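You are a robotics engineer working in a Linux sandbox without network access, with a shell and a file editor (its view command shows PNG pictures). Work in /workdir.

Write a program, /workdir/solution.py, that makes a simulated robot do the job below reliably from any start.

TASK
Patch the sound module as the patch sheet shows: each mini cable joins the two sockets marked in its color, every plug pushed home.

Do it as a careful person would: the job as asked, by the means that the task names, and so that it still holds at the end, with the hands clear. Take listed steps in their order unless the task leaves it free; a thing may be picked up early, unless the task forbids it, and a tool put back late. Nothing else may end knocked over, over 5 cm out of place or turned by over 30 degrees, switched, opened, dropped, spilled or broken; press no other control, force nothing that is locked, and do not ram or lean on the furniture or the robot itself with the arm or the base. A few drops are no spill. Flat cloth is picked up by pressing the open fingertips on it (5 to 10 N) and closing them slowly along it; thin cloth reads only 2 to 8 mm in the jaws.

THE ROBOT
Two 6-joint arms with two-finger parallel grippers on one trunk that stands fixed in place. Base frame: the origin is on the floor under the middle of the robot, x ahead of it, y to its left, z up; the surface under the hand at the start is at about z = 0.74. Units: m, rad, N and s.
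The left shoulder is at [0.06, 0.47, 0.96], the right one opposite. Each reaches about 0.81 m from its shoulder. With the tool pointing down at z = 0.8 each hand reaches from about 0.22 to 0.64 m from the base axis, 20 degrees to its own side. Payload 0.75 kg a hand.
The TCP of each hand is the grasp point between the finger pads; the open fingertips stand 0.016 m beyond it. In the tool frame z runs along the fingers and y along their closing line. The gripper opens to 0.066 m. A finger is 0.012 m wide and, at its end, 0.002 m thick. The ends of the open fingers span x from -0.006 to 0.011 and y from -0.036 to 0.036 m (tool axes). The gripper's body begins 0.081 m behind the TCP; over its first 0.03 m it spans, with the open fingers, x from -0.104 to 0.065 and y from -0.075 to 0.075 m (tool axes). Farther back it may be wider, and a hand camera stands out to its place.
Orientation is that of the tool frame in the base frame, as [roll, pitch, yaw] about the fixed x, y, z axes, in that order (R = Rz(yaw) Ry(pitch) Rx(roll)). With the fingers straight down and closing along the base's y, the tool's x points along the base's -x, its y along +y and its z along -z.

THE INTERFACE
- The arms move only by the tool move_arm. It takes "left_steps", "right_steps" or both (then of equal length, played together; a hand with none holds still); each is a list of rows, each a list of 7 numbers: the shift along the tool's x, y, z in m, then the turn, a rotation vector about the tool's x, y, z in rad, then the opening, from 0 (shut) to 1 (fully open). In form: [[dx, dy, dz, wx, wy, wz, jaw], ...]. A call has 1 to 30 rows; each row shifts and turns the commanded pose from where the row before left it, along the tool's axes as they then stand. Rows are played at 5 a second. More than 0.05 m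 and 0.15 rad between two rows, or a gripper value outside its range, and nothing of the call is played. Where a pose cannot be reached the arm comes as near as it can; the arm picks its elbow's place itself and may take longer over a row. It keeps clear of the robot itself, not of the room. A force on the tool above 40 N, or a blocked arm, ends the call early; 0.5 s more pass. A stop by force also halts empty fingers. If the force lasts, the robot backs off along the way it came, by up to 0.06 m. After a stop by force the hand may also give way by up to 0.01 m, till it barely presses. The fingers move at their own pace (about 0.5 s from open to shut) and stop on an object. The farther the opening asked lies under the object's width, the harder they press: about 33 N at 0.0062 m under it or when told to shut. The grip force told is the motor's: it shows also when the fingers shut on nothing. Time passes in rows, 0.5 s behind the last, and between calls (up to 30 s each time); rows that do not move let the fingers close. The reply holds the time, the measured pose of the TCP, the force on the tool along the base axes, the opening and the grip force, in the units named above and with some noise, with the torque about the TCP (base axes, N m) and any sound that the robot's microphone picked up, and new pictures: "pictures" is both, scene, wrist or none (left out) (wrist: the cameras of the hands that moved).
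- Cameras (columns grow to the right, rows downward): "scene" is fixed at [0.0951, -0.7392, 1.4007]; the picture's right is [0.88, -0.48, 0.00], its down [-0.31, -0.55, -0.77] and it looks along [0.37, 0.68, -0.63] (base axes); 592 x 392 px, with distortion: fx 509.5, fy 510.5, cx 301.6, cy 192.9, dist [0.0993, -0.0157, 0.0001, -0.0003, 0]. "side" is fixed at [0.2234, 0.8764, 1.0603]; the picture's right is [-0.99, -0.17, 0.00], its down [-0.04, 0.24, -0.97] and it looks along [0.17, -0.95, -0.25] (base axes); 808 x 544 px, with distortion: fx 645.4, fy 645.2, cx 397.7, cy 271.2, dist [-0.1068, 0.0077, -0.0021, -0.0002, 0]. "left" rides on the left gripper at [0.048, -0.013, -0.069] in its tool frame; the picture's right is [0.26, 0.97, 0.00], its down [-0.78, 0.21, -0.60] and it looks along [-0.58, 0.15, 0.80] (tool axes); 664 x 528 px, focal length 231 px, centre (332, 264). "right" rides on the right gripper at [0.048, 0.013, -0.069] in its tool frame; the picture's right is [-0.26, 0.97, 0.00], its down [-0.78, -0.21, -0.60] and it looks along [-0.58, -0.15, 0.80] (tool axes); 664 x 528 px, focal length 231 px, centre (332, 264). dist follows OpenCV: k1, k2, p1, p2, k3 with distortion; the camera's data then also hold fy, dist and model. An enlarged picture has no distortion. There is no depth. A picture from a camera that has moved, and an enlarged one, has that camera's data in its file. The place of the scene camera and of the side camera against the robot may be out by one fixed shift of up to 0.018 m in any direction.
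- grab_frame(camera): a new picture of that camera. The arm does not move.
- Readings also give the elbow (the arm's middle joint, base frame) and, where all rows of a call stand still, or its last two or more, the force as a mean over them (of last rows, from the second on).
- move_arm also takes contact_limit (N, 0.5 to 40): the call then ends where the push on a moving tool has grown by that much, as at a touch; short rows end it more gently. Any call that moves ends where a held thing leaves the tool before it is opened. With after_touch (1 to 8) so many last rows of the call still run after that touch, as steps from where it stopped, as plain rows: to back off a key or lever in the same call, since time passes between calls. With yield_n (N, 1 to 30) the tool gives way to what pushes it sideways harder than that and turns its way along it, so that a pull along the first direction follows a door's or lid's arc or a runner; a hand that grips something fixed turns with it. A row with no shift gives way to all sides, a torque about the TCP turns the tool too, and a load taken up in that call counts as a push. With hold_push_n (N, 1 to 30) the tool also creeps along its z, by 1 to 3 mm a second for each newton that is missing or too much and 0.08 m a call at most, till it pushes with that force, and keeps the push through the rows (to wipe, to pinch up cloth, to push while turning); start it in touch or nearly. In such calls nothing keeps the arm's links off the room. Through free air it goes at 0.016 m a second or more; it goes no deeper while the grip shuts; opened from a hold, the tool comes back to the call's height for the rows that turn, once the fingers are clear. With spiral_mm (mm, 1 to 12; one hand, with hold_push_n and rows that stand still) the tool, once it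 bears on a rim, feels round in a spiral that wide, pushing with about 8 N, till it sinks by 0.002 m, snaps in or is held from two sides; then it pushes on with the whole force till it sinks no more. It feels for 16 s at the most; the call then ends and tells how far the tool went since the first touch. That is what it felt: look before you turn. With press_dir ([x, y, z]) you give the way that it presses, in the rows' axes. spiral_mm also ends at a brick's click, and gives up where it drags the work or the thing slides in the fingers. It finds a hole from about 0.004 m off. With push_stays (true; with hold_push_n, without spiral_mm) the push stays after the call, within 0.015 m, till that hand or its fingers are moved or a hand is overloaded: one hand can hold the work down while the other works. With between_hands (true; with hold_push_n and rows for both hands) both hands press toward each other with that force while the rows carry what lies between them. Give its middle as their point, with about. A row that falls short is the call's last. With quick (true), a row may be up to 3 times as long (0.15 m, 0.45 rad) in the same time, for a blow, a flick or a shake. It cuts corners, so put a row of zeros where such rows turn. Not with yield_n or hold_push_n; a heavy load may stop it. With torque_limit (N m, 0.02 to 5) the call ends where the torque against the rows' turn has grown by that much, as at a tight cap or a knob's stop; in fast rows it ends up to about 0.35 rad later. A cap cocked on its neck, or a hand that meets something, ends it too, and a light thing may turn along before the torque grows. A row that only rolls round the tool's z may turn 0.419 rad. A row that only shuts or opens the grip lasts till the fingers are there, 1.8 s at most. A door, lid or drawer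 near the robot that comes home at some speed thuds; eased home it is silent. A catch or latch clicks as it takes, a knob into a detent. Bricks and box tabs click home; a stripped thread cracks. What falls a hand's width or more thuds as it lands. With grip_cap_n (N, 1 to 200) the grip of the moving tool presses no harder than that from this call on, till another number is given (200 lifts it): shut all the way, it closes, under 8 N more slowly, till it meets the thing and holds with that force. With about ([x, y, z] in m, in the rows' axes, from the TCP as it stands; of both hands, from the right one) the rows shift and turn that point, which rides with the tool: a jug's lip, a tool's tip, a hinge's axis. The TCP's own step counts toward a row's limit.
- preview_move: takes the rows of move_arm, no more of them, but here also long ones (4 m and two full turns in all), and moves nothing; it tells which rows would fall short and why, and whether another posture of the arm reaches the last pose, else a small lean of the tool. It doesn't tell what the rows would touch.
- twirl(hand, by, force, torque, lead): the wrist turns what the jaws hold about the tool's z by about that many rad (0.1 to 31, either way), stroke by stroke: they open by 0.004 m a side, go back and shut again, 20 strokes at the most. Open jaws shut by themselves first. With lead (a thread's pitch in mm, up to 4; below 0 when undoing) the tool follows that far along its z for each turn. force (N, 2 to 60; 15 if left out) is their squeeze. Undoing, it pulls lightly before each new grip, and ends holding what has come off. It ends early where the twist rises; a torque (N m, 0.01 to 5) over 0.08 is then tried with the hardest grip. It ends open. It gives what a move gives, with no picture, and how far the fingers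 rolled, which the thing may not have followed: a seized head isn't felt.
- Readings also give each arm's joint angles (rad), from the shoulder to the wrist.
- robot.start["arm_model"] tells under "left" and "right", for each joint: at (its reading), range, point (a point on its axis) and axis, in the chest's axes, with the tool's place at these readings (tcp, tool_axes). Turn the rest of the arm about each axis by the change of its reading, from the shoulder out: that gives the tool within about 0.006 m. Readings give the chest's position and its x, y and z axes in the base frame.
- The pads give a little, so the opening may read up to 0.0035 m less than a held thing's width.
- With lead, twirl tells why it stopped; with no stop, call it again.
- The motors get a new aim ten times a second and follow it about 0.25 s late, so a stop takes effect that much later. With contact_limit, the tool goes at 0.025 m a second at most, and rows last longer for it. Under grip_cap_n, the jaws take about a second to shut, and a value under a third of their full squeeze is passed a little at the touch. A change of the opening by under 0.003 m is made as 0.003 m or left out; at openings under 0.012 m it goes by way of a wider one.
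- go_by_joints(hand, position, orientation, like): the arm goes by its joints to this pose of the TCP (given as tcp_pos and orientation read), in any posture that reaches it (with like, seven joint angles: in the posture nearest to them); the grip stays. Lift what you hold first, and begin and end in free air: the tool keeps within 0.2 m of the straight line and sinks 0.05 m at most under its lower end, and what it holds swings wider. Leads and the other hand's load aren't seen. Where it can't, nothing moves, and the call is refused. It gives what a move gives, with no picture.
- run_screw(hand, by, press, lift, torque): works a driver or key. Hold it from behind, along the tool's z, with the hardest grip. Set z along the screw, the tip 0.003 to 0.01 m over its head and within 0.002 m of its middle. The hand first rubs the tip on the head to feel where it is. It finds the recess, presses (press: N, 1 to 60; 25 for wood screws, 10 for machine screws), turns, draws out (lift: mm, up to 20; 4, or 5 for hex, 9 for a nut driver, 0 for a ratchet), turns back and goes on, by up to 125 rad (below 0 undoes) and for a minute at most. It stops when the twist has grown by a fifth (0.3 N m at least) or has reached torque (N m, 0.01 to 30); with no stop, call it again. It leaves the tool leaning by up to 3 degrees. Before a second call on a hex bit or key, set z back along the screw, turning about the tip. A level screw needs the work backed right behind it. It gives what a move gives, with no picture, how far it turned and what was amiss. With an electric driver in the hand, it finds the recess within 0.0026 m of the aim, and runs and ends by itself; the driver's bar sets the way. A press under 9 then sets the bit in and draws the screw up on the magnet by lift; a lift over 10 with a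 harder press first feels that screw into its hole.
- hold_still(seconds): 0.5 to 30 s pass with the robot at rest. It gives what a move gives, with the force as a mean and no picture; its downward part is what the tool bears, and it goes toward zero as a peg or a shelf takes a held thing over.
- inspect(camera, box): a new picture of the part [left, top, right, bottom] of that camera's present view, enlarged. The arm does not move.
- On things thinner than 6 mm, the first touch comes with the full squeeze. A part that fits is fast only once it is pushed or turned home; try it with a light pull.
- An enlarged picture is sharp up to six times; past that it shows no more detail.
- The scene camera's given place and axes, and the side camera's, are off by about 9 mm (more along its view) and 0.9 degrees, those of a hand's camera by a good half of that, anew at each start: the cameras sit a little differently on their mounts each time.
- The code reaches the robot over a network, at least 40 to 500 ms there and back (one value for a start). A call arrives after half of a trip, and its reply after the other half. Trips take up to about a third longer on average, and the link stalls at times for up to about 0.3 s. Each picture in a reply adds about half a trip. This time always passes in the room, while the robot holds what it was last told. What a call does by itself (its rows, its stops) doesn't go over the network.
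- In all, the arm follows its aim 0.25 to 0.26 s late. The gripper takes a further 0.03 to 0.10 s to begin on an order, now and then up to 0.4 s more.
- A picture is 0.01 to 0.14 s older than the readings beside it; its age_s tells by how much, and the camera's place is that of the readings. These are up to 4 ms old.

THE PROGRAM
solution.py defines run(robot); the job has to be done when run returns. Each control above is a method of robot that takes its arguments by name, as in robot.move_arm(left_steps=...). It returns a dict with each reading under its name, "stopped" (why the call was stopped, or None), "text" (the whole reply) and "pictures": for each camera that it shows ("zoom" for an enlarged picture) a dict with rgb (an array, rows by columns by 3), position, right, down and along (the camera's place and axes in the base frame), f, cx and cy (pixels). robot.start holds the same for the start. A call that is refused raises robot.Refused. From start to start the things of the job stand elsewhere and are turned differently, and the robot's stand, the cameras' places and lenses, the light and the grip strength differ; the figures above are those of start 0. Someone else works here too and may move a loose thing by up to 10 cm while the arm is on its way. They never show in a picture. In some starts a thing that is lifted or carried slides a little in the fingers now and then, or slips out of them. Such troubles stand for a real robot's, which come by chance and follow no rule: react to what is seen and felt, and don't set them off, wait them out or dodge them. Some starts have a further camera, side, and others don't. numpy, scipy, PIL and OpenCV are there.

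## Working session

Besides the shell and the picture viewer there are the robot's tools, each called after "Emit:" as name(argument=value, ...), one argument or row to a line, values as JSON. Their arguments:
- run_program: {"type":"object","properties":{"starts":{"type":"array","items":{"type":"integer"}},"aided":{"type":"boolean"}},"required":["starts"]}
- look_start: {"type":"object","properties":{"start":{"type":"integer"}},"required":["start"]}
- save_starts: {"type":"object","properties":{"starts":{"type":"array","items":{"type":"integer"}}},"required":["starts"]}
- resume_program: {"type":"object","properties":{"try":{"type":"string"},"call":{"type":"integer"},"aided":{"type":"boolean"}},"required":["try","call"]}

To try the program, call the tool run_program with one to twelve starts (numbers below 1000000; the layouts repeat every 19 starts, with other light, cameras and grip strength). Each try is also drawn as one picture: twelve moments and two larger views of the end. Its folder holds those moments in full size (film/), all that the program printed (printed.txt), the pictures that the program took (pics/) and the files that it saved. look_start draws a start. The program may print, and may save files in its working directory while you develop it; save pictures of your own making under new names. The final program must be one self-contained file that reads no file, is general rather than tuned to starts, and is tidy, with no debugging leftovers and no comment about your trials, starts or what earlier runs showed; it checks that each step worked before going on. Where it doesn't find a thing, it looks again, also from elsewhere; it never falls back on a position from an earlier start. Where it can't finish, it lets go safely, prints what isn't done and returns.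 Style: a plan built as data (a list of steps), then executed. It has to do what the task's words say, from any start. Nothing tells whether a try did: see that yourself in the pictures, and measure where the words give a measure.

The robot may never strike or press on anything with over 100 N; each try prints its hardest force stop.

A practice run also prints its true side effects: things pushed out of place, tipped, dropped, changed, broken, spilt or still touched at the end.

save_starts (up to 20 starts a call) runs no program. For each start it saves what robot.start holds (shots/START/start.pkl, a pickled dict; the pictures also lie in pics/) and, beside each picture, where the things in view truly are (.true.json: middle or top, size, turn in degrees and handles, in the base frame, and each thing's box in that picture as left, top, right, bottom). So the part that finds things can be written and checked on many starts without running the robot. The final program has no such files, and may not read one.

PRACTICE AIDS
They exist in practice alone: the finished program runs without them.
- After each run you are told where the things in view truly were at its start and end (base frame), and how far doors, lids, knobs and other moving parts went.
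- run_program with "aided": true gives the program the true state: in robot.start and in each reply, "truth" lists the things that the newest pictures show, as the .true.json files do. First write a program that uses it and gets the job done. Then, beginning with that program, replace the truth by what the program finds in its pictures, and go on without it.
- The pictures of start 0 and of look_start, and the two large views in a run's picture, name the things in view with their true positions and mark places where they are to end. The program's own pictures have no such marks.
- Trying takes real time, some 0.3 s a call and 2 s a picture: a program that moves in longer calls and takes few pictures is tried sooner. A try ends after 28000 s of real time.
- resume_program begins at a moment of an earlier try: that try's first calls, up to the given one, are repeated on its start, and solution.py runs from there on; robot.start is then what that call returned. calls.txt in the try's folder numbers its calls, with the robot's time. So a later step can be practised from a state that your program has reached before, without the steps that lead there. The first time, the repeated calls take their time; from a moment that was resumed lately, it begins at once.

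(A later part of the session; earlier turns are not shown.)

Emit:
run_program(
  starts=[0,1,2,3],
)

```text
start 0: the program ran to its end; ended at 395 s after 355 calls; force stops 0; side effects: none; picture: runs/026_start0/film.png
truly, at the start (base frame, m): yellow mini cable middle [0.493, 0.395, 0.742]; yellow mini plug middle [0.394, 0.391, 0.745], turned -76.0 degrees; yellow mini plug middle [0.403, 0.354, 0.745], turned -76.0 degrees; green mini cable middle [0.554, 0.212, 0.742]; green mini plug middle [0.501, 0.23, 0.745], turned -100.0 degrees; green mini plug middle [0.494, 0.192, 0.745], turned -100.0 degrees; red mini cable middle [0.402, -0.258, 0.747]; red mini plug middle [0.305, -0.271, 0.745], turned -70.0 degrees; red mini plug middle [0.318, -0.306, 0.745], turned -70.0 degrees; purple mini cable middle [0.44, 0.289, 0.742]; purple mini plug middle [0.345, 0.263, 0.745], turned -64.0 degrees; purple mini plug middle [0.361, 0.229, 0.745], turned -64.0 degrees; blue mini cable middle [0.491, -0.252, 0.742]; blue mini plug middle [0.406, -0.2, 0.745], turned -110.0 degrees; blue mini plug middle [0.393, -0.236, 0.745], turned -110.0 degrees; orange mini cable middle [0.488, -0.416, 0.742]
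truly, at the end (base frame, m): yellow mini cable middle [0.446, 0.064, 0.879]; yellow mini plug middle [0.455, 0.117, 0.796], turned 36.0 degrees; yellow mini plug middle [0.464, -0.024, 0.796], turned 158.0 degrees; green mini cable middle [0.515, 0.046, 0.842]; green mini plug middle [0.458, 0.07, 0.796], turned -176.0 degrees; green mini plug middle [0.461, 0.023, 0.8], turned -44.0 degrees; red mini cable middle [0.326, -0.033, 0.754]; red mini plug middle [0.354, -0.093, 0.746], turned 148.0 degrees; red mini plug middle [0.383, -0.108, 0.797], turned -143.0 degrees; purple mini cable middle [0.44, 0.289, 0.742]; purple mini plug middle [0.345, 0.263, 0.745], turned -64.0 degrees; purple mini plug middle [0.361, 0.229, 0.745], turned -64.0 degrees; blue mini cable middle [0.493, -0.246, 0.742]; blue mini plug middle [0.406, -0.2, 0.745], turned -110.0 degrees; blue mini plug middle [0.397, -0.227, 0.746], turned -108.0 degrees; orange mini cable middle [0.488, -0.416, 0.742]

start 1: the program ran to its end; ended at 482 s after 418 calls; force stops 0; side effects: none; picture: runs/026_start1/film.png
truly, at the start (base frame, m): yellow mini cable middle [0.414, 0.289, 0.742]; yellow mini plug middle [0.315, 0.285, 0.745], turned -77.0 degrees; yellow mini plug middle [0.324, 0.248, 0.745], turned -77.0 degrees; green mini cable middle [0.445, 0.129, 0.744]; green mini plug middle [0.347, 0.141, 0.746], turned -87.0 degrees; green mini plug middle [0.35, 0.103, 0.745], turned -86.0 degrees; red mini cable middle [0.502, -0.425, 0.742]; red mini plug middle [0.422, -0.367, 0.745], turned -115.0 degrees; red mini plug middle [0.406, -0.401, 0.745], turned -115.0 degrees; purple mini cable middle [0.368, 0.151, 0.742]; purple mini plug middle [0.272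, 0.175, 0.745], turned -92.0 degrees; purple mini plug middle [0.27, 0.137, 0.745], turned -92.0 degrees; blue mini cable middle [0.414, -0.298, 0.742]; blue mini plug middle [0.317, -0.317, 0.745], turned -68.0 degrees; blue mini plug middle [0.331, -0.352, 0.745], turned -68.0 degrees; orange mini cable middle [0.38, -0.383, 0.746]
truly, at the end (base frame, m): yellow mini cable middle [0.423, -0.025, 0.845]; yellow mini plug middle [0.371, 0.02, 0.796], turned -47.0 degrees; yellow mini plug middle [0.39, -0.12, 0.796], turned -12.0 degrees; green mini cable middle [0.354, -0.039, 0.877]; green mini plug middle [0.384, -0.073, 0.796], turned 35.0 degrees; green mini plug middle [0.377, -0.027, 0.797], turned -78.0 degrees; red mini cable middle [0.398, -0.143, 0.817]; red mini plug middle [0.441, -0.16, 0.796], turned -153.0 degrees; red mini plug middle [0.346, -0.126, 0.796], turned -135.0 degrees; purple mini cable middle [0.404, -0.072, 0.847]; purple mini plug middle [0.332, -0.033, 0.802], turned -132.0 degrees; purple mini plug middle [0.397, -0.167, 0.803], turned -1.0 degrees; blue mini cable middle [0.414, -0.298, 0.742]; blue mini plug middle [0.317, -0.317, 0.745], turned -68.0 degrees; blue mini plug middle [0.331, -0.352, 0.745], turned -68.0 degrees; orange mini cable middle [0.352, 0.143, 0.744]

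start 2: the program ran to its end; ended at 258 s after 194 calls; force stops 3, the hardest at 40 N; side effects: none; picture: runs/026_start2/film.png
truly, at the start (base frame, m): yellow mini cable middle [0.45, 0.451, 0.742]; yellow mini plug middle [0.351, 0.452, 0.745], turned -79.0 degrees; yellow mini plug middle [0.358, 0.415, 0.745], turned -79.0 degrees; green mini cable middle [0.405, 0.241, 0.742]; green mini plug middle [0.311, 0.273, 0.745], turned -98.0 degrees; green mini plug middle [0.306, 0.235, 0.745], turned -98.0 degrees; red mini cable middle [0.508, -0.262, 0.743]; red mini plug middle [0.418, -0.223, 0.745], turned -103.0 degrees; red mini plug middle [0.409, -0.259, 0.746], turned -100.0 degrees; purple mini cable middle [0.387, 0.347, 0.742]; purple mini plug middle [0.287, 0.347, 0.745], turned -79.0 degrees; purple mini plug middle [0.295, 0.31, 0.745], turned -79.0 degrees; blue mini cable middle [0.407, -0.263, 0.745]; blue mini plug middle [0.338, -0.189, 0.745], turned -129.0 degrees; blue mini plug middle [0.32, -0.221, 0.745], turned -125.0 degrees; orange mini cable middle [0.403, -0.307, 0.742]
truly, at the end (base frame, m): yellow mini cable middle [0.45, 0.451, 0.742]; yellow mini plug middle [0.351, 0.452, 0.745], turned -79.0 degrees; yellow mini plug middle [0.358, 0.415, 0.745], turned -79.0 degrees; green mini cable middle [0.436, -0.196, 0.748]; green mini plug middle [0.376, -0.22, 0.748], turned 99.0 degrees; green mini plug middle [0.365, -0.241, 0.748], turned -133.0 degrees; red mini cable middle [0.508, -0.262, 0.743]; red mini plug middle [0.418, -0.223, 0.746], turned -103.0 degrees; red mini plug middle [0.411, -0.255, 0.746], turned -103.0 degrees; purple mini cable middle [0.387, 0.347, 0.742]; purple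 mini plug middle [0.287, 0.347, 0.745], turned -79.0 degrees; purple mini plug middle [0.295, 0.31, 0.745], turned -79.0 degrees; blue mini cable middle [0.409, -0.257, 0.744]; blue mini plug middle [0.341, -0.186, 0.746], turned -127.0 degrees; blue mini plug middle [0.331, -0.2, 0.746], turned -136.0 degrees; orange mini cable middle [0.403, -0.307, 0.742]

start 3: the program ran to its end; ended at 277 s after 236 calls; force stops 0; side effects: none; picture: runs/026_start3/film.png
truly, at the start (base frame, m): yellow mini cable middle [0.457, 0.362, 0.742]; yellow mini plug middle [0.364, 0.398, 0.745], turned -100.0 degrees; yellow mini plug middle [0.357, 0.361, 0.745], turned -100.0 degrees; green mini cable middle [0.586, 0.23, 0.752]; green mini plug middle [0.511, 0.282, 0.745], turned -116.0 degrees; green mini plug middle [0.494, 0.246, 0.745], turned -116.0 degrees; red mini cable middle [0.561, -0.242, 0.744]; red mini plug middle [0.464, -0.222, 0.746], turned -94.0 degrees; red mini plug middle [0.465, -0.248, 0.746], turned -98.0 degrees; purple mini cable middle [0.535, 0.306, 0.743]; purple mini plug middle [0.446, 0.357, 0.746], turned -111.0 degrees; purple mini plug middle [0.439, 0.317, 0.745], turned -110.0 degrees; blue mini cable middle [0.484, -0.194, 0.742]; blue mini plug middle [0.391, -0.171, 0.745], turned -101.0 degrees; blue mini plug middle [0.384, -0.208, 0.745], turned -101.0 degrees; orange mini cable middle [0.482, -0.253, 0.742]
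truly, at the end (base frame, m): yellow mini cable middle [0.53, -0.203, 0.758]; yellow mini plug middle [0.463, -0.094, 0.792], turned -122.0 degrees; yellow mini plug middle [0.449, -0.257, 0.746], turned -142.0 degrees; green mini cable middle [0.466, 0.118, 0.855]; green mini plug middle [0.503, 0.068, 0.796], turned -37.0 degrees; green mini plug middle [0.505, 0.115, 0.796], turned 121.0 degrees; red mini cable middle [0.561, -0.243, 0.745]; red mini plug middle [0.464, -0.221, 0.746], turned -94.0 degrees; red mini plug middle [0.465, -0.246, 0.746], turned -100.0 degrees; purple mini cable middle [0.52, 0.374, 0.743]; purple mini plug middle [0.42, 0.376, 0.746], turned -79.0 degrees; purple mini plug middle [0.432, 0.322, 0.746], turned -69.0 degrees; blue mini cable middle [0.484, -0.194, 0.742]; blue mini plug middle [0.391, -0.171, 0.745], turned -101.0 degrees; blue mini plug middle [0.384, -0.208, 0.745], turned -101.0 degrees; orange mini cable middle [0.482, -0.252, 0.742]
```

```bash
cd /workdir; cat exp/lg.sh; cat runs/026_start0/out.txt | cut -c1-150
```

```text
#!/bin/bash
cut -c1-${W:-130} /workdir/runs/$1/out.txt | grep -v -E "^   grip|aim \[|home \[|STOPPED" | awk '/peck/{getline n; print "PECK ->" n; next} /^   pin/{next} {print}'
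[8 t=8 cpu=3] pick green
   pick [5.86, inf, 4.04, inf] left [0.473 0.232 0.743] 90.0 0.028
   home [-39.4   1.3  -0.2] 0.0 [-0.99  0.15  0.03] [ 1.4 -1.3  1.8]
   home [-4.7  2.6 -1.1] 0.0 [-0.98  0.14  0.15] [ 1.1 -0.9  2. ]
   home [1.1 0.2 2.6] 0.0 [-0.98  0.13  0.18] [-6.1  3.4  2.1]
   touch 2.8 0.7564 [-11.5   6.   11.3]
   shut 0.0095 [ 6.2 -2.8 -2.5]
   grip 0.87 [  3.   -6.1 -30.1] [  99.5 -179.4]
[23 t=27 cpu=3] take_hanging right
   approach -10 20 0.033 [ 1.28  0.1   1.59 -0.77  0.91  0.65] [0.4   0.02  0.973] [ 0. -0. -1.]
   approach 10 -20 0.034 [ 0.75  0.37  0.97  0.31  1.23 -0.18] [ 0.447 -0.01   1.031] [ 0.02 -0.25 -0.97]
   home [-48.9  21.9  48.8] 2.7 [ 0.05 -0.23 -0.97] [-5.3 -5.  -4.7]
   home [-21.   -0.3  13.5] 1.5 [ 0.07 -0.27 -0.96] [1.4 0.9 2.6]
   home [-11.2   4.5  -3.1] 6.4 [ 0.15 -0.22 -0.96] [-5.1 -7.5 -2.5]
   home [-5.2  5.   3.7] 0.1 [ 0.12 -0.19 -0.97] [7.3 6.8 3.4]
   home [ 1.  -1.3 -1.4] 3.2 [ 0.15 -0.16 -0.98] [-5.8 -6.3 -3.4]
   shut 0.0097 [-0.2 -0.6  0.8]
   grip 0.82 [  0.3  -0.2 -31.3] [50.6 -4.2]
[39 t=46 cpu=4] take_hanging left
   stretched [ 0.004 -0.001  0.246] 0.0106 [-0.9  0.7  3.2] [2.8 4.7 0.6]
   approach 30 -20 0.031 [-1.29  0.46  1.17  0.86  1.22 -0.89] [ 0.407 -0.024  0.974] [ 0. -0. -1.]
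   home [-20.5  26.4  28.3] 9.5 [ 0.12 -0.11 -0.99] [ 0.6  0.4 -2.5]
   home [-18.3   4.3  16.8] 0.7 [ 0.13 -0.06 -0.99] [ 2.4 -7.3 -0.4]
   home [ 0.9  2.3 -1.7] 6.9 [ 0.26 -0.08 -0.96] [-2.1  5.4 -0.4]
   shut 0.0094 [-1.8  5.4 -0.1]
   grip 0.82 [ -1.7   0.1 -32.1] [49.1 -9.8]
[53 t=67 cpu=5] hover
   hover 3.88 0.025
[54 t=73 cpu=5] enter ('left', (1, 1), 48)
   panel [-4.   2.9 -0.8] 250 0.77
   grip 1.0 [ -1.8   1.9 -31.5] [43.7 -8.1]
   pin [ 0.3  0.9 26.7] [-0.1 -2.3] 257 0.72 [-4.5  2.8  1. ]
   grip 0.95 [ -1.8   1.7 -31.7] [42.2 -7.3]
   pin [ 0.6 -1.1  8.4] [ 0.4 -2.6] 190 0.6 [-4.8  3.5  0.9]
    try [-0.1  0.5  0. ]
      aim [1.3 0. ] 8.4 [ 0.  15.2  0.  -3.6 -6.3 -3.8]
   grip 1.0 [ -1.9   2.3 -31.5] [40.3 -6.7]
   pin [ 1.1 -1.8  7.8] [ 0.3 -3.6] 190 0.6 [-2.3  1.   2. ]
      aim [0.6 0.9] 6.9 [  0.   12.3   0.    9.1  -4.1 -10.6]
   grip 1.0 [ -1.8   2.2 -31.5] [42.  -7.2]
   pin [ 0.9 -1.1  6. ] [ 0.2 -3.8] 178 0.56 [-1.8  0.7  0.2]
      aim [0.4 0.5] 5.6 [ 0.  10.  -0.   4.3 -2.5 -5.7]
      peck [-1.3 18.7 -2.6 -7.5 -6.9  1.9] [ 1.3 27.   2.6 11.5  1.9 -5.9]
   grip 1.0 [ -1.8   1.9 -31.7] [41.7 -6.7]
   pin [-0.  -0.4 -3.2] [-0.2 -4. ] 152 0.5 [-3.1  0.5  4.5]
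[65 t=81 cpu=6] enter ('right', (1, 2), 48)
   panel [ 6. -8.  0.] 285 0.85
   grip 1.0 [  0.1  -1.1 -32.1] [45.7 -3.4]
   pin [ 3.5  2.9 31. ] [1.8 1.4] 127 0.77 [-3.4 -5.7  1.4]
   grip 0.97 [  0.3  -0.6 -31.3] [52.6 -3. ]
   pin [-0.6  0.8  8.4] [-2.4 -0.6] 142 0.78 [-3.7 -5.   0.6]
    try [-0.5 -0.1  0. ]
      aim [1.4 1. ] 8.4 [  0.   16.2   0.  -21.9  -5.1  15.5]
   grip 0.94 [  0.5  -0.  -31.2] [51. -3.]
   pin [ 0.8  2.7 10.3] [-2.  -0.1] 136 0.78 [-1.1 -2.   1.7]
      aim [ 0.3 -0.6] 10.3 [ 0.  16.4  0.  -1.7  3.   3.9]
      peck [  1.1  18.2  -1.8 -13.1  -5.3   3.3] [-1.1 32.9  1.8 10.5  2.3 -1.1]
   grip 0.94 [  0.4  -0.2 -31.2] [51.  -2.8]
   pin [-0.7  2.1  0.4] [-1.9 -0.6] 155 0.81 [-3.9 -5.3  7.8]
      eased
   grip 0.97 [  0.3  -0.6 -31.2] [55.7 -1.9]
   pin [1.2 2.4 0.3] [-2.3 -0.5] 140 0.74 [-1.  -0.3 12.3]
    try [-0.5 -0.1  0. ]
      aim [-1.6 -2.4] -2.2 [  0.   -3.5  -0.   32.6  11.6 -19.5]
   grip 1.0 [  0.2  -1.2 -31.4] [55.2 -1.8]
   pin [ 3.2  4.8 13.8] [-2.7  0.5] 134 0.8 [ 2.   3.5 -3. ]
      aim [-1.6 -2. ] 11.4 [  0.   17.9  -0.   31.6   9.8 -20.2]
   grip 0.97 [  0.3  -0.6 -31.3] [53.8 -2. ]
   pin [ 0.7  2.8 12.8] [-4.8  0.5] 134 0.79 [ 2.4  3.1 -3. ]
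      aim [ 0.7 -0.2] 12.8 [ 0.  21.3 -0.  -9.4  1.3  9.2]
      peck [-0.6 23.8  0.2  0.3 -0.6  2.3] [ 0.6 31.2 -0.2  2.1  5.6 -4.7]
   grip 1.0 [  0.2  -1.2 -31.5] [52.2 -1.7]
   pin [-1.8 -0.5 -2.7] [-5.8 -0.5] 151 0.78 [0.8 0.7 4.9]
      eased
   grip 1.0 [ -0.   -1.7 -31.4] [56.9 -1.8]
   pin [-0.1  0.2 -4.1] [-6.3 -0.8] 138 0.74 [-6.1 -5.5  8.4]
[84 t=96 cpu=7] push_home ('left', (1, 1), 48)
   grip 0.98 [ -1.8   2.5 -31.5] [39.5 -6.1]
   pin [ 0.1 -0.7 -3.8] [-0.1 -4.4] 151 0.5 [-2.4  1.2  5.7]
   HEARD 86 heard: snap
   push 30 True [-5.5  3.8  3.8]
[88 t=102 cpu=7] push_home ('right', (1, 2), 48)
   grip 0.91 [  0.1  -1.3 -31.2] [59.1 -1.8]
   pin [ 0.9  0.6 -4.3] [-6.7 -0.7] 142 0.76 [-4.1 -6.3  9.2]
   push 30 False [-6.9 -5.5  1.8]
   grip 0.87 [  0.9   0.2 -22.2] [45.9 -1.7]
   pin [ -1.1  -0.2 -19.2] [-7.3 -1.2] 123 0.66 [-6.9 -5.5  1.8]
[93 t=107 cpu=8] pick yellow
   pick [0.4, inf, 0.39, inf] left [0.368 0.379 0.745] 48.0 0.028
   home [-40.2   3.7  -3.4] 0.0 [-0.96 -0.27  0.01] [-4.8  0.4  1.7]
   home [-16.6   1.2  -0.2] 0.0 [-0.96 -0.28  0.01] [-5.   0.7  1.6]
   home [ 0.3  0.1 -0.2] 0.0 [-0.96 -0.27 -0.01] [-5.   0.2  1.9]
   touch 4.1 0.756 [-10.8   0.7  12.6]
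   shut 0.0094 [ 0.6 -0.5 -2.8]
   grip 0.72 [  2.2  -7.5 -33.2] [48.9 -1.2]
[108 t=127 cpu=8] take_hanging right
   approach -10 20 0.033 [ 1.28  0.1   1.59 -0.77  0.91  0.65] [0.4   0.02  0.973] [ 0. -0. -1.]
   approach -30 -10 0.038 [ 1.05  0.09  1.74 -0.79  0.61  1.32] [ 0.441 -0.031  0.972] [ 0.05  0.07 -1.  ]
   home [-56.3   5.   49.7] 5.0 [-0.03  0.05 -1.  ] [3.2 5.7 0.9]
   home [-22.6  -1.   12.7] 10.5 [-0.14  0.04 -0.99] [-3.2 -4.6 -0.7]
   home [ 5.7  3.3 -4.9] 7.8 [-0.27  0.01 -0.96] [-3.5 -5.7 -1.7]
   home [-15.6   0.5  -6.3] 1.6 [-0.3  -0.01 -0.96] [-4.4 -5.3 -0.9]
   home [-5.1  4.4 -3.6] 4.0 [-0.18 -0.05 -0.98] [-4.8 -5.3 -2.1]
   home [14.4  9.   6.5] 12.0 [-0.07  0.01 -1.  ] [-4.9 -7.1 -3.2]
   home [19.3 14.3 20.9] 8.5 [ 0.09  0.02 -1.  ] [4.4 6.5 0.2]
   home [ 8.6 13.1  2.7] 2.7 [ 0.06 -0.02 -1.  ] [ 4.1  6.1 -0.6]
yellow: the right hand does not get round the yellow plug
[129 t=152 cpu=9] recover yellow
   grip 0.97 [  2.5  -8.  -32.9] [54.9 -1. ]
[132 t=153 cpu=10] recover yellow
   grip 0.97 [  2.6  -8.4 -32.8] [55.8 -1.2]
[135 t=154 cpu=10] recover yellow
   grip 0.97 [  2.6  -8.5 -32.8] [55.6 -1.3]
[138 t=155 cpu=10] take_hanging right
   approach -40 0 0.07 [ 1.51  0.29  1.79 -1.49  1.16  2.01] [0.4   0.02  0.973] [ 0. -0. -1.]
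   approach -40 10 0.048 [ 1.25  0.39  1.58 -1.5   1.09  1.79] [ 0.472 -0.017  1.003] [ 0.01  0.06 -1.  ]
   home [-56.2   8.1  17.9] 4.2 [-0.08  0.05 -1.  ] [-1.8 -4.7 -0.3]
   home [-14.   -0.6   3. ] 7.3 [-0.13  0.05 -0.99] [-2.1 -5.3 -0.7]
   home [10.5 -0.3  6.2] 10.4 [-0.31  0.08 -0.95] [-2.7 -6.3 -0.4]
   home [0.5 1.6 4.9] 14.7 [-0.53  0.07 -0.84] [-0.9 -1.7 -2.7]
   not seen 0.025
   home [8.5 2.6 5.2] 3.7 [-0.59  0.09 -0.8 ] [-2.9 -6.5 -1.6]
   home [-6.   0.8  3.8] 13.0 [-0.71  0.1  -0.7 ] [4.3 7.3 1.2]
   home [12.4  0.2 -0.7] 2.1 [-0.73  0.14 -0.67] [-4.4 -8.9 -2.7]
   home [1.9 3.  7.5] 3.6 [-0.66  0.12 -0.74] [ 1.   2.  -1.6]
yellow: the right hand does not get round the yellow plug
[160 t=175 cpu=11] recover yellow
   grip 0.93 [  2.4  -7.1 -32.9] [53.2 -0.2]
[163 t=176 cpu=11] recover yellow
   grip 0.93 [  2.4  -7.2 -32.9] [53.5 -0.4]
[166 t=178 cpu=11] recover yellow
   grip 0.93 [  2.5  -7.5 -33. ] [53.2 -0.4]
[169 t=179 cpu=11] take_hanging right
   approach -30 -20 0.033 [ 1.12 -0.03  1.74 -0.51  0.64  1.13] [0.4   0.02  0.973] [ 0. -0. -1.]
   approach 40 -10 0.042 [ 0.53  0.48  1.12  0.89  1.33 -1.08] [ 0.428 -0.009  0.981] [-0.09  0.04 -1.  ]
   home [-53.8  26.5  33.1] 2.7 [-0.05  0.08 -1.  ] [-6.6 -4.  -1.3]
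   home [-20.4  -1.5  18.3] 1.6 [-0.05  0.01 -1.  ] [7.4 5.8 0.2]
   home [-5.7 -2.4  3.1] 9.6 [-0.05 -0.12 -0.99] [-5.  -4.3 -1. ]
   home [-14.7   2.1  -5. ] 0.6 [-0.08 -0.12 -0.99] [-7.3 -6.9 -2.3]
   home [-12.6   1.9  -5.1] 2.7 [-0.07 -0.09 -0.99] [-7.6 -6.1 -1.7]
   home [-10.4   2.1  -4.6] 1.4 [-0.1  -0.11 -0.99] [-7.5 -7.6 -2.3]
   home [-5.9  0.5 -4.3] 4.9 [-0.1  -0.05 -0.99] [-7.4 -7.5 -3.4]
   home [-5.9 -0.1 -4.5] 2.1 [-0.1  -0.1  -0.99] [-8.3 -7.9 -3.2]
yellow: the right hand cannot go straight there
[188 t=196 cpu=12] recover yellow
   grip 0.93 [  2.4  -7.8 -32.6] [55.8 -1.4]
[191 t=197 cpu=12] recover yellow
   grip 0.93 [  2.4  -7.9 -32.7] [55.7 -1.4]
[194 t=198 cpu=12] recover yellow
   grip 0.93 [  2.4  -7.7 -32.6] [55.5 -1.3]
[197 t=199 cpu=13] take_hanging right
   approach 20 -10 0.073 [ 0.56  0.05  2.13  1.82  0.8  -2.  ] [0.4   0.02  0.973] [ 0. -0. -1.]
   approach 50 -10 0.074 [ 0.49  0.49  1.43  1.39  1.32 -1.7 ] [0.395 0.013 0.999] [-0.    0.01 -1.  ]
   home [-68.    6.4  20.5] 5.0 [ 0.01  0.1  -1.  ] [-5.4 -2.8  0. ]
   home [-17.3  -1.3   3.8] 2.2 [ 0.01  0.05 -1.  ] [-5.8 -4.9  0. ]
   home [ 1.5 -1.2  0.5] 0.9 [ 0.02 -0.01 -1.  ] [-5.4 -3.8  0.3]
   shut 0.0085 [-5.3 -3.5 -0.2]
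   grip 0.79 [  0.6   0.1 -21.3] [74.7 -4.4]
[209 t=214 cpu=13] take_hanging right
   STOPPED 211 stopped in row 4 (right hand): the held thing left the tool; the commanded pose is now the measured one
   stretched [ 0.006 -0.004  0.229] 0.0004 [-0.5 -0.8 -0.5] [-0.2  0.4  0.3]
   approach 70 30 0.052 [ 0.6   0.39  1.35  0.97  1.13 -2.13] [0.406 0.017 0.963] [ 0. -0. -1.]
   home [-47.2  12.2  28.5] 0.1 [ 0.02  0.02 -1.  ] [-0.5 -0.5 -2.2]
   home [-18.2  -0.3  20.8] 15.6 [ 0.11 -0.2  -0.97] [0.9 1.4 3. ]
   home [ 2.4 -0.  -0.2] 14.9 [ 0.01 -0.01 -1.  ] [-4.2 -4.8 -0.3]
   home [-3.2 -1.1 -2.6] 4.0 [ 0.05 -0.06 -1.  ] [-5.9 -4.1 -2.5]
   home [ 0.5  0.3 -2. ] 5.8 [ 0.06 -0.08 -0.99] [-0.7 -2.  -2.2]
   shut 0.0086 [-1.5 -2.3 -0.1]
   grip 0.42 [  1.8   6.5 -32.6] [10.3  0.1]
[227 t=236 cpu=14] take_hanging left
   stretched [0.011 0.004 0.251] 0.0104 [ 0.2 -0.7  3. ] [-3.6 -4.1 -6. ]
   approach 0 20 0.035 [-0.79  0.17  1.62 -0.64  0.62  0.39] [ 0.412 -0.019  0.968] [ 0. -0. -1.]
   home [-29.8 -15.4  45. ] 17.4 [-0.04  0.3  -0.95] [ 4.9 -4.1  0.9]
   home [-15.4  -0.6  12.3] 1.2 [-0.04  0.29 -0.96] [-4.5  5.4 -2.4]
   home [1.  1.7 2.2] 0.2 [-0.04  0.3  -0.95] [-1.5  3.   0.7]
   shut 0.0095 [-2.8  4.1 -0.1]
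   grip 0.91 [ -1.2   2.4 -35.4] [47.7  9.2]
[241 t=255 cpu=15] hover
   hover 2.82 0.101
[243 t=263 cpu=15] enter ('left', (1, 0), 48)
   panel [-2.4  1.3  0.9] 286 0.69
   grip 1.0 [ -1.4   3.  -35.2] [45.9  8.8]
   pin [-0.2 -1.  27.4] [ 0.4 -0.6] 259 0.68 [-4.7  2.5  1.5]
   grip 1.0 [ -1.1   1.8 -35.9] [46.   8.3]
   pin [ 1.8 -0.2  8.5] [-0.1 -0.2] 260 0.71 [-4.7  1.2  2. ]
    try [-0.2  0.5  0. ]
      aim [ 0.2 -0.8] 8.5 [  0.   17.8  -0.  -10.4   0.8   7.4]
   grip 1.0 [ -1.2   2.3 -35.7] [44.6  8.6]
   pin [ 2.9 -1.9  8.9] [ 0.3 -1.4] 256 0.7 [-1.7  0.2  0.9]
      aim [-0.7  0.8] 7.9 [ 0.  15.1 -0.  13.6  1.  -7.6]
   grip 0.97 [ -0.9   1.4 -36. ] [47.2  8. ]
   pin [ 0.9 -0.8  6.6] [-0.2 -1.1] 254 0.69 [-1.4  0.2  0.7]
      aim [0.6 0.1] 6.6 [ 0.  12.7  0.  -2.7 -2.9 -0.9]
      peck [ 4.2 22.1 -3.2 -1.6  4.   3.6] [-4.2 25.4  3.2  3.7 -1.1 -5.4]
   grip 0.97 [ -0.9   1.3 -36.1] [46.1  7.5]
   pin [-0.3  1.5 -3.6] [-1.3 -0.5] 236 0.64 [-0.4  0.4  4.9]
[254 t=271 cpu=16] enter ('right', (1, 3), 48)
   panel [ 6.4 -7.7 -0.2] 307 0.87
   grip 0.87 [  2.1   4.4 -31.4] [49.5  1.6]
   pin [-6.2 -0.4 27.6] [-1.8  0.5] 147 0.83 [-3.9 -4.9  2.4]
   grip 0.88 [  2.4   5.2 -31.2] [50.7  1.2]
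   pin [-1.6  1.5  9.2] [-0.9  0.1] 150 0.83 [-2.  -4.3  2.3]
    try [-0.5  0.   0. ]
      aim [2.7 0.5] 9.2 [  0.   20.4   0.  -32.8  -1.7  22.3]
   grip 0.97 [  2.3   3.9 -31.7] [48.1  0.2]
   pin [ 1.5  2.6 11.1] [ 0.7 -0.1] 146 0.82 [-1.5  0.2  2.2]
      aim [-0.2 -0.2] 10.9 [ 0.  18.3  0.   2.3  0.7 -1. ]
      peck [-1.4 23.6  1.1 -9.7 -4.5 20.4] [  1.4  30.1  -1.1   5.7   0.8 -16.4]
   grip 0.97 [  2.3   4.4 -31.4] [51.5  1.6]
   pin [-0.9 -0.1 -2.9] [-0.8 -0.5] 148 0.76 [-0.3 -1.   3.5]
      eased
   grip 1.0 [  2.2   4.1 -31.5] [46.8  1.2]
   pin [-0.  -0.1 -7.6] [-0.4  0.2] 155 0.78 [-3.2 -5.1  6.4]
[265 t=280 cpu=17] push_home ('left', (1, 0), 48)
   grip 0.94 [ -0.9   0.9 -36.3] [46.3  6.7]
   pin [ 0.1  1.  -4.3] [-1.7 -0.2] 225 0.62 [-0.5  1.3  5. ]
   HEARD 267 heard: snap
   push 30 True [-3.2  4.   7.3]
[269 t=286 cpu=17] push_home ('right', (1, 3), 48)
   grip 1.0 [  2.2   4.  -31.5] [49.7  1.1]
   pin [ 1.  0. -8.] [-0.2  0.1] 149 0.77 [-4.  -3.9  6. ]
   HEARD 271 heard: snap
   push 30 True [-5.2 -6.1  2.4]
[273 t=292 cpu=18] pick red
   pick [inf, 0.35, inf, 0.4] right [ 0.288 -0.32   0.747] 48.0 0.028
   home [-34.8  -0.7  -6.4] 0.0 [-0.95 -0.32  0.03] [-4.7 -1.7  1.2]
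   home [-3.6 -0.6 -0.7] 0.0 [-0.95 -0.32  0.04] [-3.1 -1.5  1.7]
   home [ 1.9  0.3 -1. ] 0.0 [-0.95 -0.32  0.07] [-5.3 -1.6  4.1]
   touch 0.2 0.7601 [-11.3  -6.7  23. ]
   shut 0.0094 [ 4.1  1.9 -2.9]
   grip 0.7 [ -2.5  -8.2 -31.9] [51.3  0.9]
[294 t=322 cpu=19] take_hanging left
   approach -10 20 0.033 [-0.65  0.1   1.58 -0.77  0.91  0.65] [ 0.4   -0.02   0.973] [ 0. -0. -1.]
   approach -10 10 0.044 [-0.69  0.06  1.71 -0.82  0.7   0.76] [0.406 0.012 0.998] [-0.03 -0.12 -0.99]
   home [-52.    1.9  53. ] 1.0 [-0.02 -0.14 -0.99] [ 4.6 -2.9  1.6]
   home [-16.3   0.7  12.9] 5.0 [-0.07 -0.05 -1.  ] [-3.5  4.  -0.5]
   home [ 1.9  0.7 -2.1] 4.9 [-0.07 -0.05 -1.  ] [-3.6  4.  -1.2]
   shut 0.0092 [-3.1  3.7 -0.7]
   grip 0.94 [ -1.4   2.4 -32.2] [54.7  8.4]
[306 t=338 cpu=19] take_hanging right
   stretched [ 0.011 -0.     0.24 ] 0.0103 [1.5 2.2 5.1] [ 1.1 -1.4 -3.8]
   approach 10 -20 0.035 [ 0.71  0.23  1.52  0.78  0.8  -0.65] [0.41 0.02 0.97] [ 0. -0. -1.]
   home [-47.9  19.   34.4] 7.4 [ 0.12 -0.19 -0.98] [-4.8 -3.2 -2. ]
   home [-17.    0.1  12.4] 0.2 [ 0.1  -0.18 -0.98] [-5.6 -5.2 -2.1]
   home [ 1.8  0.2 -1.4] 2.0 [ 0.09 -0.22 -0.97] [-4.3 -4.9 -1.6]
   shut 0.0072 [-5.2 -5.2  0. ]
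   grip 0.91 [  2.5   4.8 -35.3] [56.1 -1.1]
[320 t=358 cpu=20] hover
   hover 2.86 0.069
[321 t=365 cpu=20] enter ('left', (0, 3), 48)
   panel [-2.  12.9 -6.9] 314 0.82
   grip 0.83 [ -1.8   3.6 -31.7] [52.9  8.3]
   pin [-0.1 -0.8 26.5] [ 0.4 -0.4] 242 0.81 [-1.8  3.9  1.6]
   grip 0.88 [ -1.6   2.3 -32.2] [57.7  6.3]
   pin [-1.4 -1.2  9. ] [-1.3  0.6] 232 0.71 [-3.5  5.   2.4]
    try [-0.5  0.1  0. ]
      aim [ 1.9 -1. ] 9.0 [  0.   19.4   0.   31.2   1.9 -23.4]
   grip 0.87 [ -1.5   2.3 -32.3] [57.8  7.3]
   pin [ 0.7 -2.  10.8] [-2.2  0.3] 242 0.79 [-0.6  0.8  1.7]
      aim [-0.  -0.7] 10.8 [ 0.  18.4 -0.   5.3 -2.6 -2.1]
      peck [ -1.7  21.2  -0.6  19.5   4.5 -13.9] [  1.7  31.3   0.6 -15.5   0.5   9.9]
   grip 0.9 [ -1.9   3.6 -31.7] [53.5  7.8]
   pin [-0.3  0.   0.2] [-1.1  1.2] 233 0.71 [-1.5  0.1  5.5]
      eased
   grip 0.84 [ -1.4   2.  -32.3] [62.7  7.8]
   pin [ 0.7 -0.6 -0.4] [-2.4  1. ] 235 0.72 [-3.1  7.1 10.6]
    try [-0.5  0.1  0. ]
      aim [-1.2  0.8] -2.3 [  0.   -3.9  -0.  -22.5  -1.7  16.5]
   grip 0.93 [ -1.3   1.5 -32.4] [60.5  5.6]
   pin [ 3.3 -5.1 15.3] [-2.4 -0.8] 236 0.8 [ 2.2 -4.1 -3.2]
      aim [-2.2  1.4] 11.8 [  0.   19.3  -0.  -40.3  -2.9  29.4]
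   grip 0.9 [ -1.6   2.9 -32. ] [61.4  7.5]
   pin [ 0.2 -2.2 12.2] [-4.5  0.3] 244 0.81 [ 1.8 -2.6 -3.2]
      aim [ 0.6 -0.8] 12.2 [  0.   22.3   0.   14.9  -0.7 -10.1]
   grip 0.87 [ -1.6   2.7 -32.2] [63.1  6.5]
   pin [-1.6 -1.8 13.1] [-7.   1.1] 240 0.79 [ 1.6 -1.8 -2.7]
      aim [ 2.5 -1.4] 13.1 [  0.   27.9   0.   43.    3.  -32.4]
   grip 0.93 [ -0.8   0.2 -32.7] [63.7  5.6]
   pin [ 1.9 -5.4 18.8] [-6.4  0.5] 233 0.8 [ 3.3 -4.9 -1.7]
      aim [-0.4  1. ] 17.7 [  0.   29.1   0.  -14.7   1.7   9.6]
   grip 0.93 [ -1.1   0.8 -32.6] [62.3  4.9]
   pin [ 2.5 -5.1 17.6] [-5.3 -0.4] 235 0.8 [ 2.3 -6.1 -4.1]
      aim [-1.2  0.9] 15.5 [  0.   25.5  -0.  -23.3  -1.5  17. ]
      peck [-0.1 32.2  1.7 -1.7  0.4  2.7] [ 0.1 31.3 -1.7 -2.3  4.6  1.3]
   grip 0.83 [ -1.7   3.2 -32. ] [61.6  4.9]
   pin [-1.7  1.  -2.4] [-6.6  2.1] 235 0.72 [-1.  -0.3  5.6]
      eased
   grip 0.76 [ -1.9   3.6 -31.7] [62.1  4.7]
   pin [ 0.1  0.2 -3.5] [-7.2  2. ] 235 0.72 [-4.   4.   8.8]
[346 t=384 cpu=22] enter ('right', (2, 4), 48)
red: the panel was not seen
[348 t=384 cpu=23] recover red
   grip 0.85 [  2.5   5.1 -35.2] [54.9 -0.4]
[350 t=386 cpu=23] finish
[350 t=386 cpu=23] lay_down
Not done: the red cable is not patched.
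Not done: the purple cable is not patched.
Not done: the blue cable is not patched.
Not done: the orange cable is not patched.
```

```bash
cd /workdir; W=120 exp/lg.sh 026_start1 | grep -v "   try" | cut -c1-110
```

```text
[8 t=9 cpu=2] pick green
   pick [5.17, 15.1, 1.54, 10.5] left [0.333 0.117 0.736] 56.0 0.028
   touch 0.0 0.7483 [-11.3  17.9  19.9]
   shut 0.0092 [ 4.7 -4.7 -3. ]
[23 t=29 cpu=3] take_hanging right
   approach -10 20 0.033 [ 1.45 -0.04  1.76 -0.81  0.91  0.71] [0.313 0.02  0.973] [ 0. -0. -1.]
   approach 0 -10 0.04 [ 0.85  0.05  1.66  0.54  0.69 -0.32] [0.357 0.013 0.996] [-0.13  0.06 -0.99]
   shut 0.0095 [3.  3.2 0.1]
[40 t=51 cpu=4] take_hanging left
   stretched [0.003 0.001 0.241] 0.0102 [0.3 0.8 1.9] [ 1.5  1.  -1.6]
   approach -10 20 0.034 [-0.82  0.09  1.72 -0.83  0.79  0.72] [ 0.319 -0.021  0.972] [ 0. -0. -1.]
   shut 0.0078 [-2.5  2.1  0. ]
[54 t=70 cpu=5] hover
   hover 3.4 0.026
[55 t=77 cpu=5] enter ('left', (1, 1), 48)
   panel [-11.   -4.  -10.3] 264 0.79
green: the green plug has shifted in the left hand
[58 t=78 cpu=5] recover green
[63 t=82 cpu=5] take_hanging left
   stretched [ 0.008 -0.005  0.241] 0.0082 [ 1.  -0.8  3.2] [-2.4 -3.  -1.3]
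   approach -20 20 0.035 [-0.76  0.19  1.58 -0.88  0.98  0.89] [ 0.321 -0.023  0.971] [ 0. -0. -1.]
   shut 0.0095 [-2.2  3.2  0.3]
[81 t=104 cpu=6] hover
   hover 3.52 0.022
[82 t=110 cpu=6] enter ('left', (1, 1), 48)
   panel [ -8.4  -2.  -12. ] 277 0.79
PECK ->   pin [ 0.3 -0.1 -2.6] [-1.   0.1] 177 0.57 [0.3 2.5 3.2]
      eased
[93 t=118 cpu=7] enter ('right', (1, 2), 48)
   panel [  0.7   0.5 -10.6] 322 0.88
PECK ->   pin [ 1.5 -1.2 -1.7] [ 2.3 -0.9] 120 0.72 [-2.6 -2.5  6.3]
      eased
PECK ->   pin [ 0.2  0.1 -1.5] [-5.3 -2.7] 130 0.79 [-3.3 -3.8  8.2]
      eased
PECK ->   pin [-1.5 -0.4 -4. ] [-6.5 -0.8] 144 0.83 [-0.4 -0.8  4.8]
[136 t=150 cpu=10] push_home ('left', (1, 1), 48)
   HEARD 138 heard: snap
   push 30 True [-2.6  3.   1.4]
[140 t=156 cpu=10] push_home ('right', (1, 2), 48)
   HEARD 142 heard: snap
   push 30 True [-6.2 -6.8  3.1]
[144 t=161 cpu=11] pick yellow
   pick [0.37, inf, 0.39, inf] left [0.299 0.3   0.741] 48.0 0.028
   touch 4.9 0.7495 [-2.5  3.3 12.2]
   shut 0.0099 [ 4.8 -2.  -2.5]
[159 t=182 cpu=11] take_hanging right
   approach -10 20 0.033 [ 1.45 -0.04  1.76 -0.81  0.91  0.71] [0.313 0.02  0.973] [ 0. -0. -1.]
   approach -30 -10 0.039 [ 1.19 -0.08  1.87 -0.57  0.61  1.16] [ 0.332 -0.015  0.98 ] [-0.07  0.09 -0.99]
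   shut 0.0092 [-1.3 -3.1 -0.1]
[172 t=201 cpu=12] hover
   hover 2.36 0.041
[173 t=207 cpu=12] enter ('left', (1, 0), 48)
   panel [ -3.  -15.9   6.8] 346 0.83
yellow: the yellow plug has shifted in the left hand
[176 t=209 cpu=13] recover yellow
[180 t=211 cpu=13] take_hanging left
   stretched [ 0.007 -0.004  0.239] 0.0105 [ 0.9 -1.5  5. ] [ 0.9  1.3 -2.7]
   approach 0 -30 0.049 [-1.35  0.06  1.8   0.94  0.69 -0.59] [ 0.32  -0.025  0.972] [ 0. -0. -1.]
   shut 0.0095 [-0.7  4.2  0. ]
[198 t=233 cpu=14] hover
   hover 2.74 0.04
[199 t=240 cpu=14] enter ('left', (1, 0), 48)
   panel [ -5.7 -16.5   5.9] 328 0.82
PECK ->   pin [-1.1  1.  -1.1] [0.1 1.1] 107 0.59 [-0.5 -0.1  3.9]
      eased
[210 t=247 cpu=15] enter ('right', (1, 3), 48)
   panel [ 3.  -1.7 -8.9] 296 0.85
PECK ->   pin [-0.7  0.1 -4.6] [-0.9 -0.7] 158 0.8 [ 0.  -0.4  7.6]
[219 t=254 cpu=15] push_home ('left', (1, 0), 48)
   HEARD 221 heard: snap
   push 30 True [-8.2 11.8  5.4]
[223 t=259 cpu=16] push_home ('right', (1, 3), 48)
   HEARD 225 heard: snap
   push 30 True [-6.2 -5.   3.7]
[227 t=264 cpu=16] pick red
   pick [inf, 1.46, inf, 4.56] right [ 0.399 -0.346  0.742] 48.0 0.024
   touch 0.3 0.758 [-13.9  -5.4  23.1]
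   shut 0.0095 [ 4.5  0.  -3.7]
[242 t=285 cpu=16] take_hanging left
   approach -10 20 0.033 [-0.74 -0.04  1.76 -0.81  0.91  0.71] [ 0.313 -0.02   0.973] [ 0. -0. -1.]
   approach -20 10 0.038 [-0.75 -0.07  1.97 -0.99  0.64  1.27] [0.342 0.024 0.969] [ 0.17 -0.09 -0.98]
   shut 0.0095 [-2.8  1.7  0.7]
[255 t=303 cpu=17] take_hanging right
   stretched [ 0.011 -0.006  0.244] 0.0105 [0.6 0.5 5.6] [ 0.8 -0.1 -5. ]
   approach 10 -20 0.036 [ 0.81  0.08  1.72  0.83  0.79 -0.72] [0.323 0.018 0.973] [ 0. -0. -1.]
   shut 0.0095 [1.6 0.3 2.3]
[269 t=322 cpu=18] hover
   hover 3.68 0.055
[270 t=329 cpu=18] enter ('left', (0, 3), 48)
red: the panel was not seen
[272 t=329 cpu=19] recover red
[276 t=332 cpu=19] hover
   hover 3.69 0.053
[277 t=333 cpu=19] enter ('left', (0, 3), 48)
   panel [11.7 -9.2 13.1] 275 0.75
PECK ->   pin [ 0.7  0.  -1.5] [0.6 1.2] 149 0.55 [-0.1  5.5  4.1]
      eased
[292 t=344 cpu=21] enter ('right', (2, 4), 48)
   panel [16.3  4.6  3. ] 162 0.48
PECK ->   pin [ 0.5  0.2 -1.3] [-0.4  2.4] 103 0.47 [-1.2  0.   6.5]
      eased
[303 t=352 cpu=21] push_home ('left', (0, 3), 48)
   HEARD 305 heard: snap
   push 30 True [ 1.3 -4.3  0.8]
[307 t=358 cpu=22] push_home ('right', (2, 4), 48)
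   HEARD 309 heard: snap
   push 30 True [-8.  -6.1  1.5]
[311 t=363 cpu=22] pick purple
   pick [0.41, inf, 0.68, 6.22] left [0.261 0.192 0.736] 48.0 0.028
   touch 0.2 0.7481 [-7.5 11.9 21.8]
   shut 0.0095 [ 2.  -3.1 -2.5]
[326 t=385 cpu=23] take_hanging right
   approach -10 20 0.033 [ 1.45 -0.04  1.76 -0.81  0.91  0.71] [0.313 0.02  0.973] [ 0. -0. -1.]
   approach 0 -10 0.043 [ 0.83 -0.04  1.78  0.6   0.72 -0.38] [ 0.327 -0.012  0.989] [-0.17  0.04 -0.98]
   shut 0.0095 [2.7 3.7 0.5]
[343 t=407 cpu=23] take_hanging left
   stretched [0.008 0.004 0.241] 0.0105 [ 0.1 -0.6  3.4] [-1.1 -3.1 -2.8]
   approach -10 20 0.036 [-0.81  0.08  1.74 -0.85  0.78  0.75] [ 0.321 -0.016  0.966] [ 0. -0. -1.]
   shut 0.0099 [ 1.1 -0.2  0.5]
[359 t=428 cpu=24] hover
   hover 2.54 0.12
[360 t=433 cpu=24] enter ('left', (0, 1), 48)
   panel [  2.  -18.   13.2] 322 0.73
PECK ->   pin [ 0.3 -1.1  0.6] [ 3.6 -0.2] 213 0.57 [-1.   2.6  7.3]
      eased
PECK ->   pin [-0.6  3.2 -4.1] [ 1.6 -1. ] 218 0.59 [-1.3  4.1  7.5]
[387 t=454 cpu=27] enter ('right', (1, 4), 48)
   panel [17.1  3.8  2.3] 273 0.71
PECK ->   pin [ 0.6  0.7 -1.3] [-1.6  0. ] 165 0.49 [-1.7  0.1  4.8]
      eased
[402 t=466 cpu=28] push_home ('left', (0, 1), 48)
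   push 30 False [ 1.3  2.5 26.5]
   push 37 False [ 1.8  1.1 25.9]
purple: the purple plug did not go home
[409 t=471 cpu=29] recover purple
[411 t=473 cpu=29] recover purple
[413 t=474 cpu=29] recover purple
[415 t=476 cpu=29] finish
[415 t=476 cpu=29] lay_down
Not done: the purple cable is not patched.
Not done: the blue cable is not patched.
Not done: the orange cable is not patched.
```

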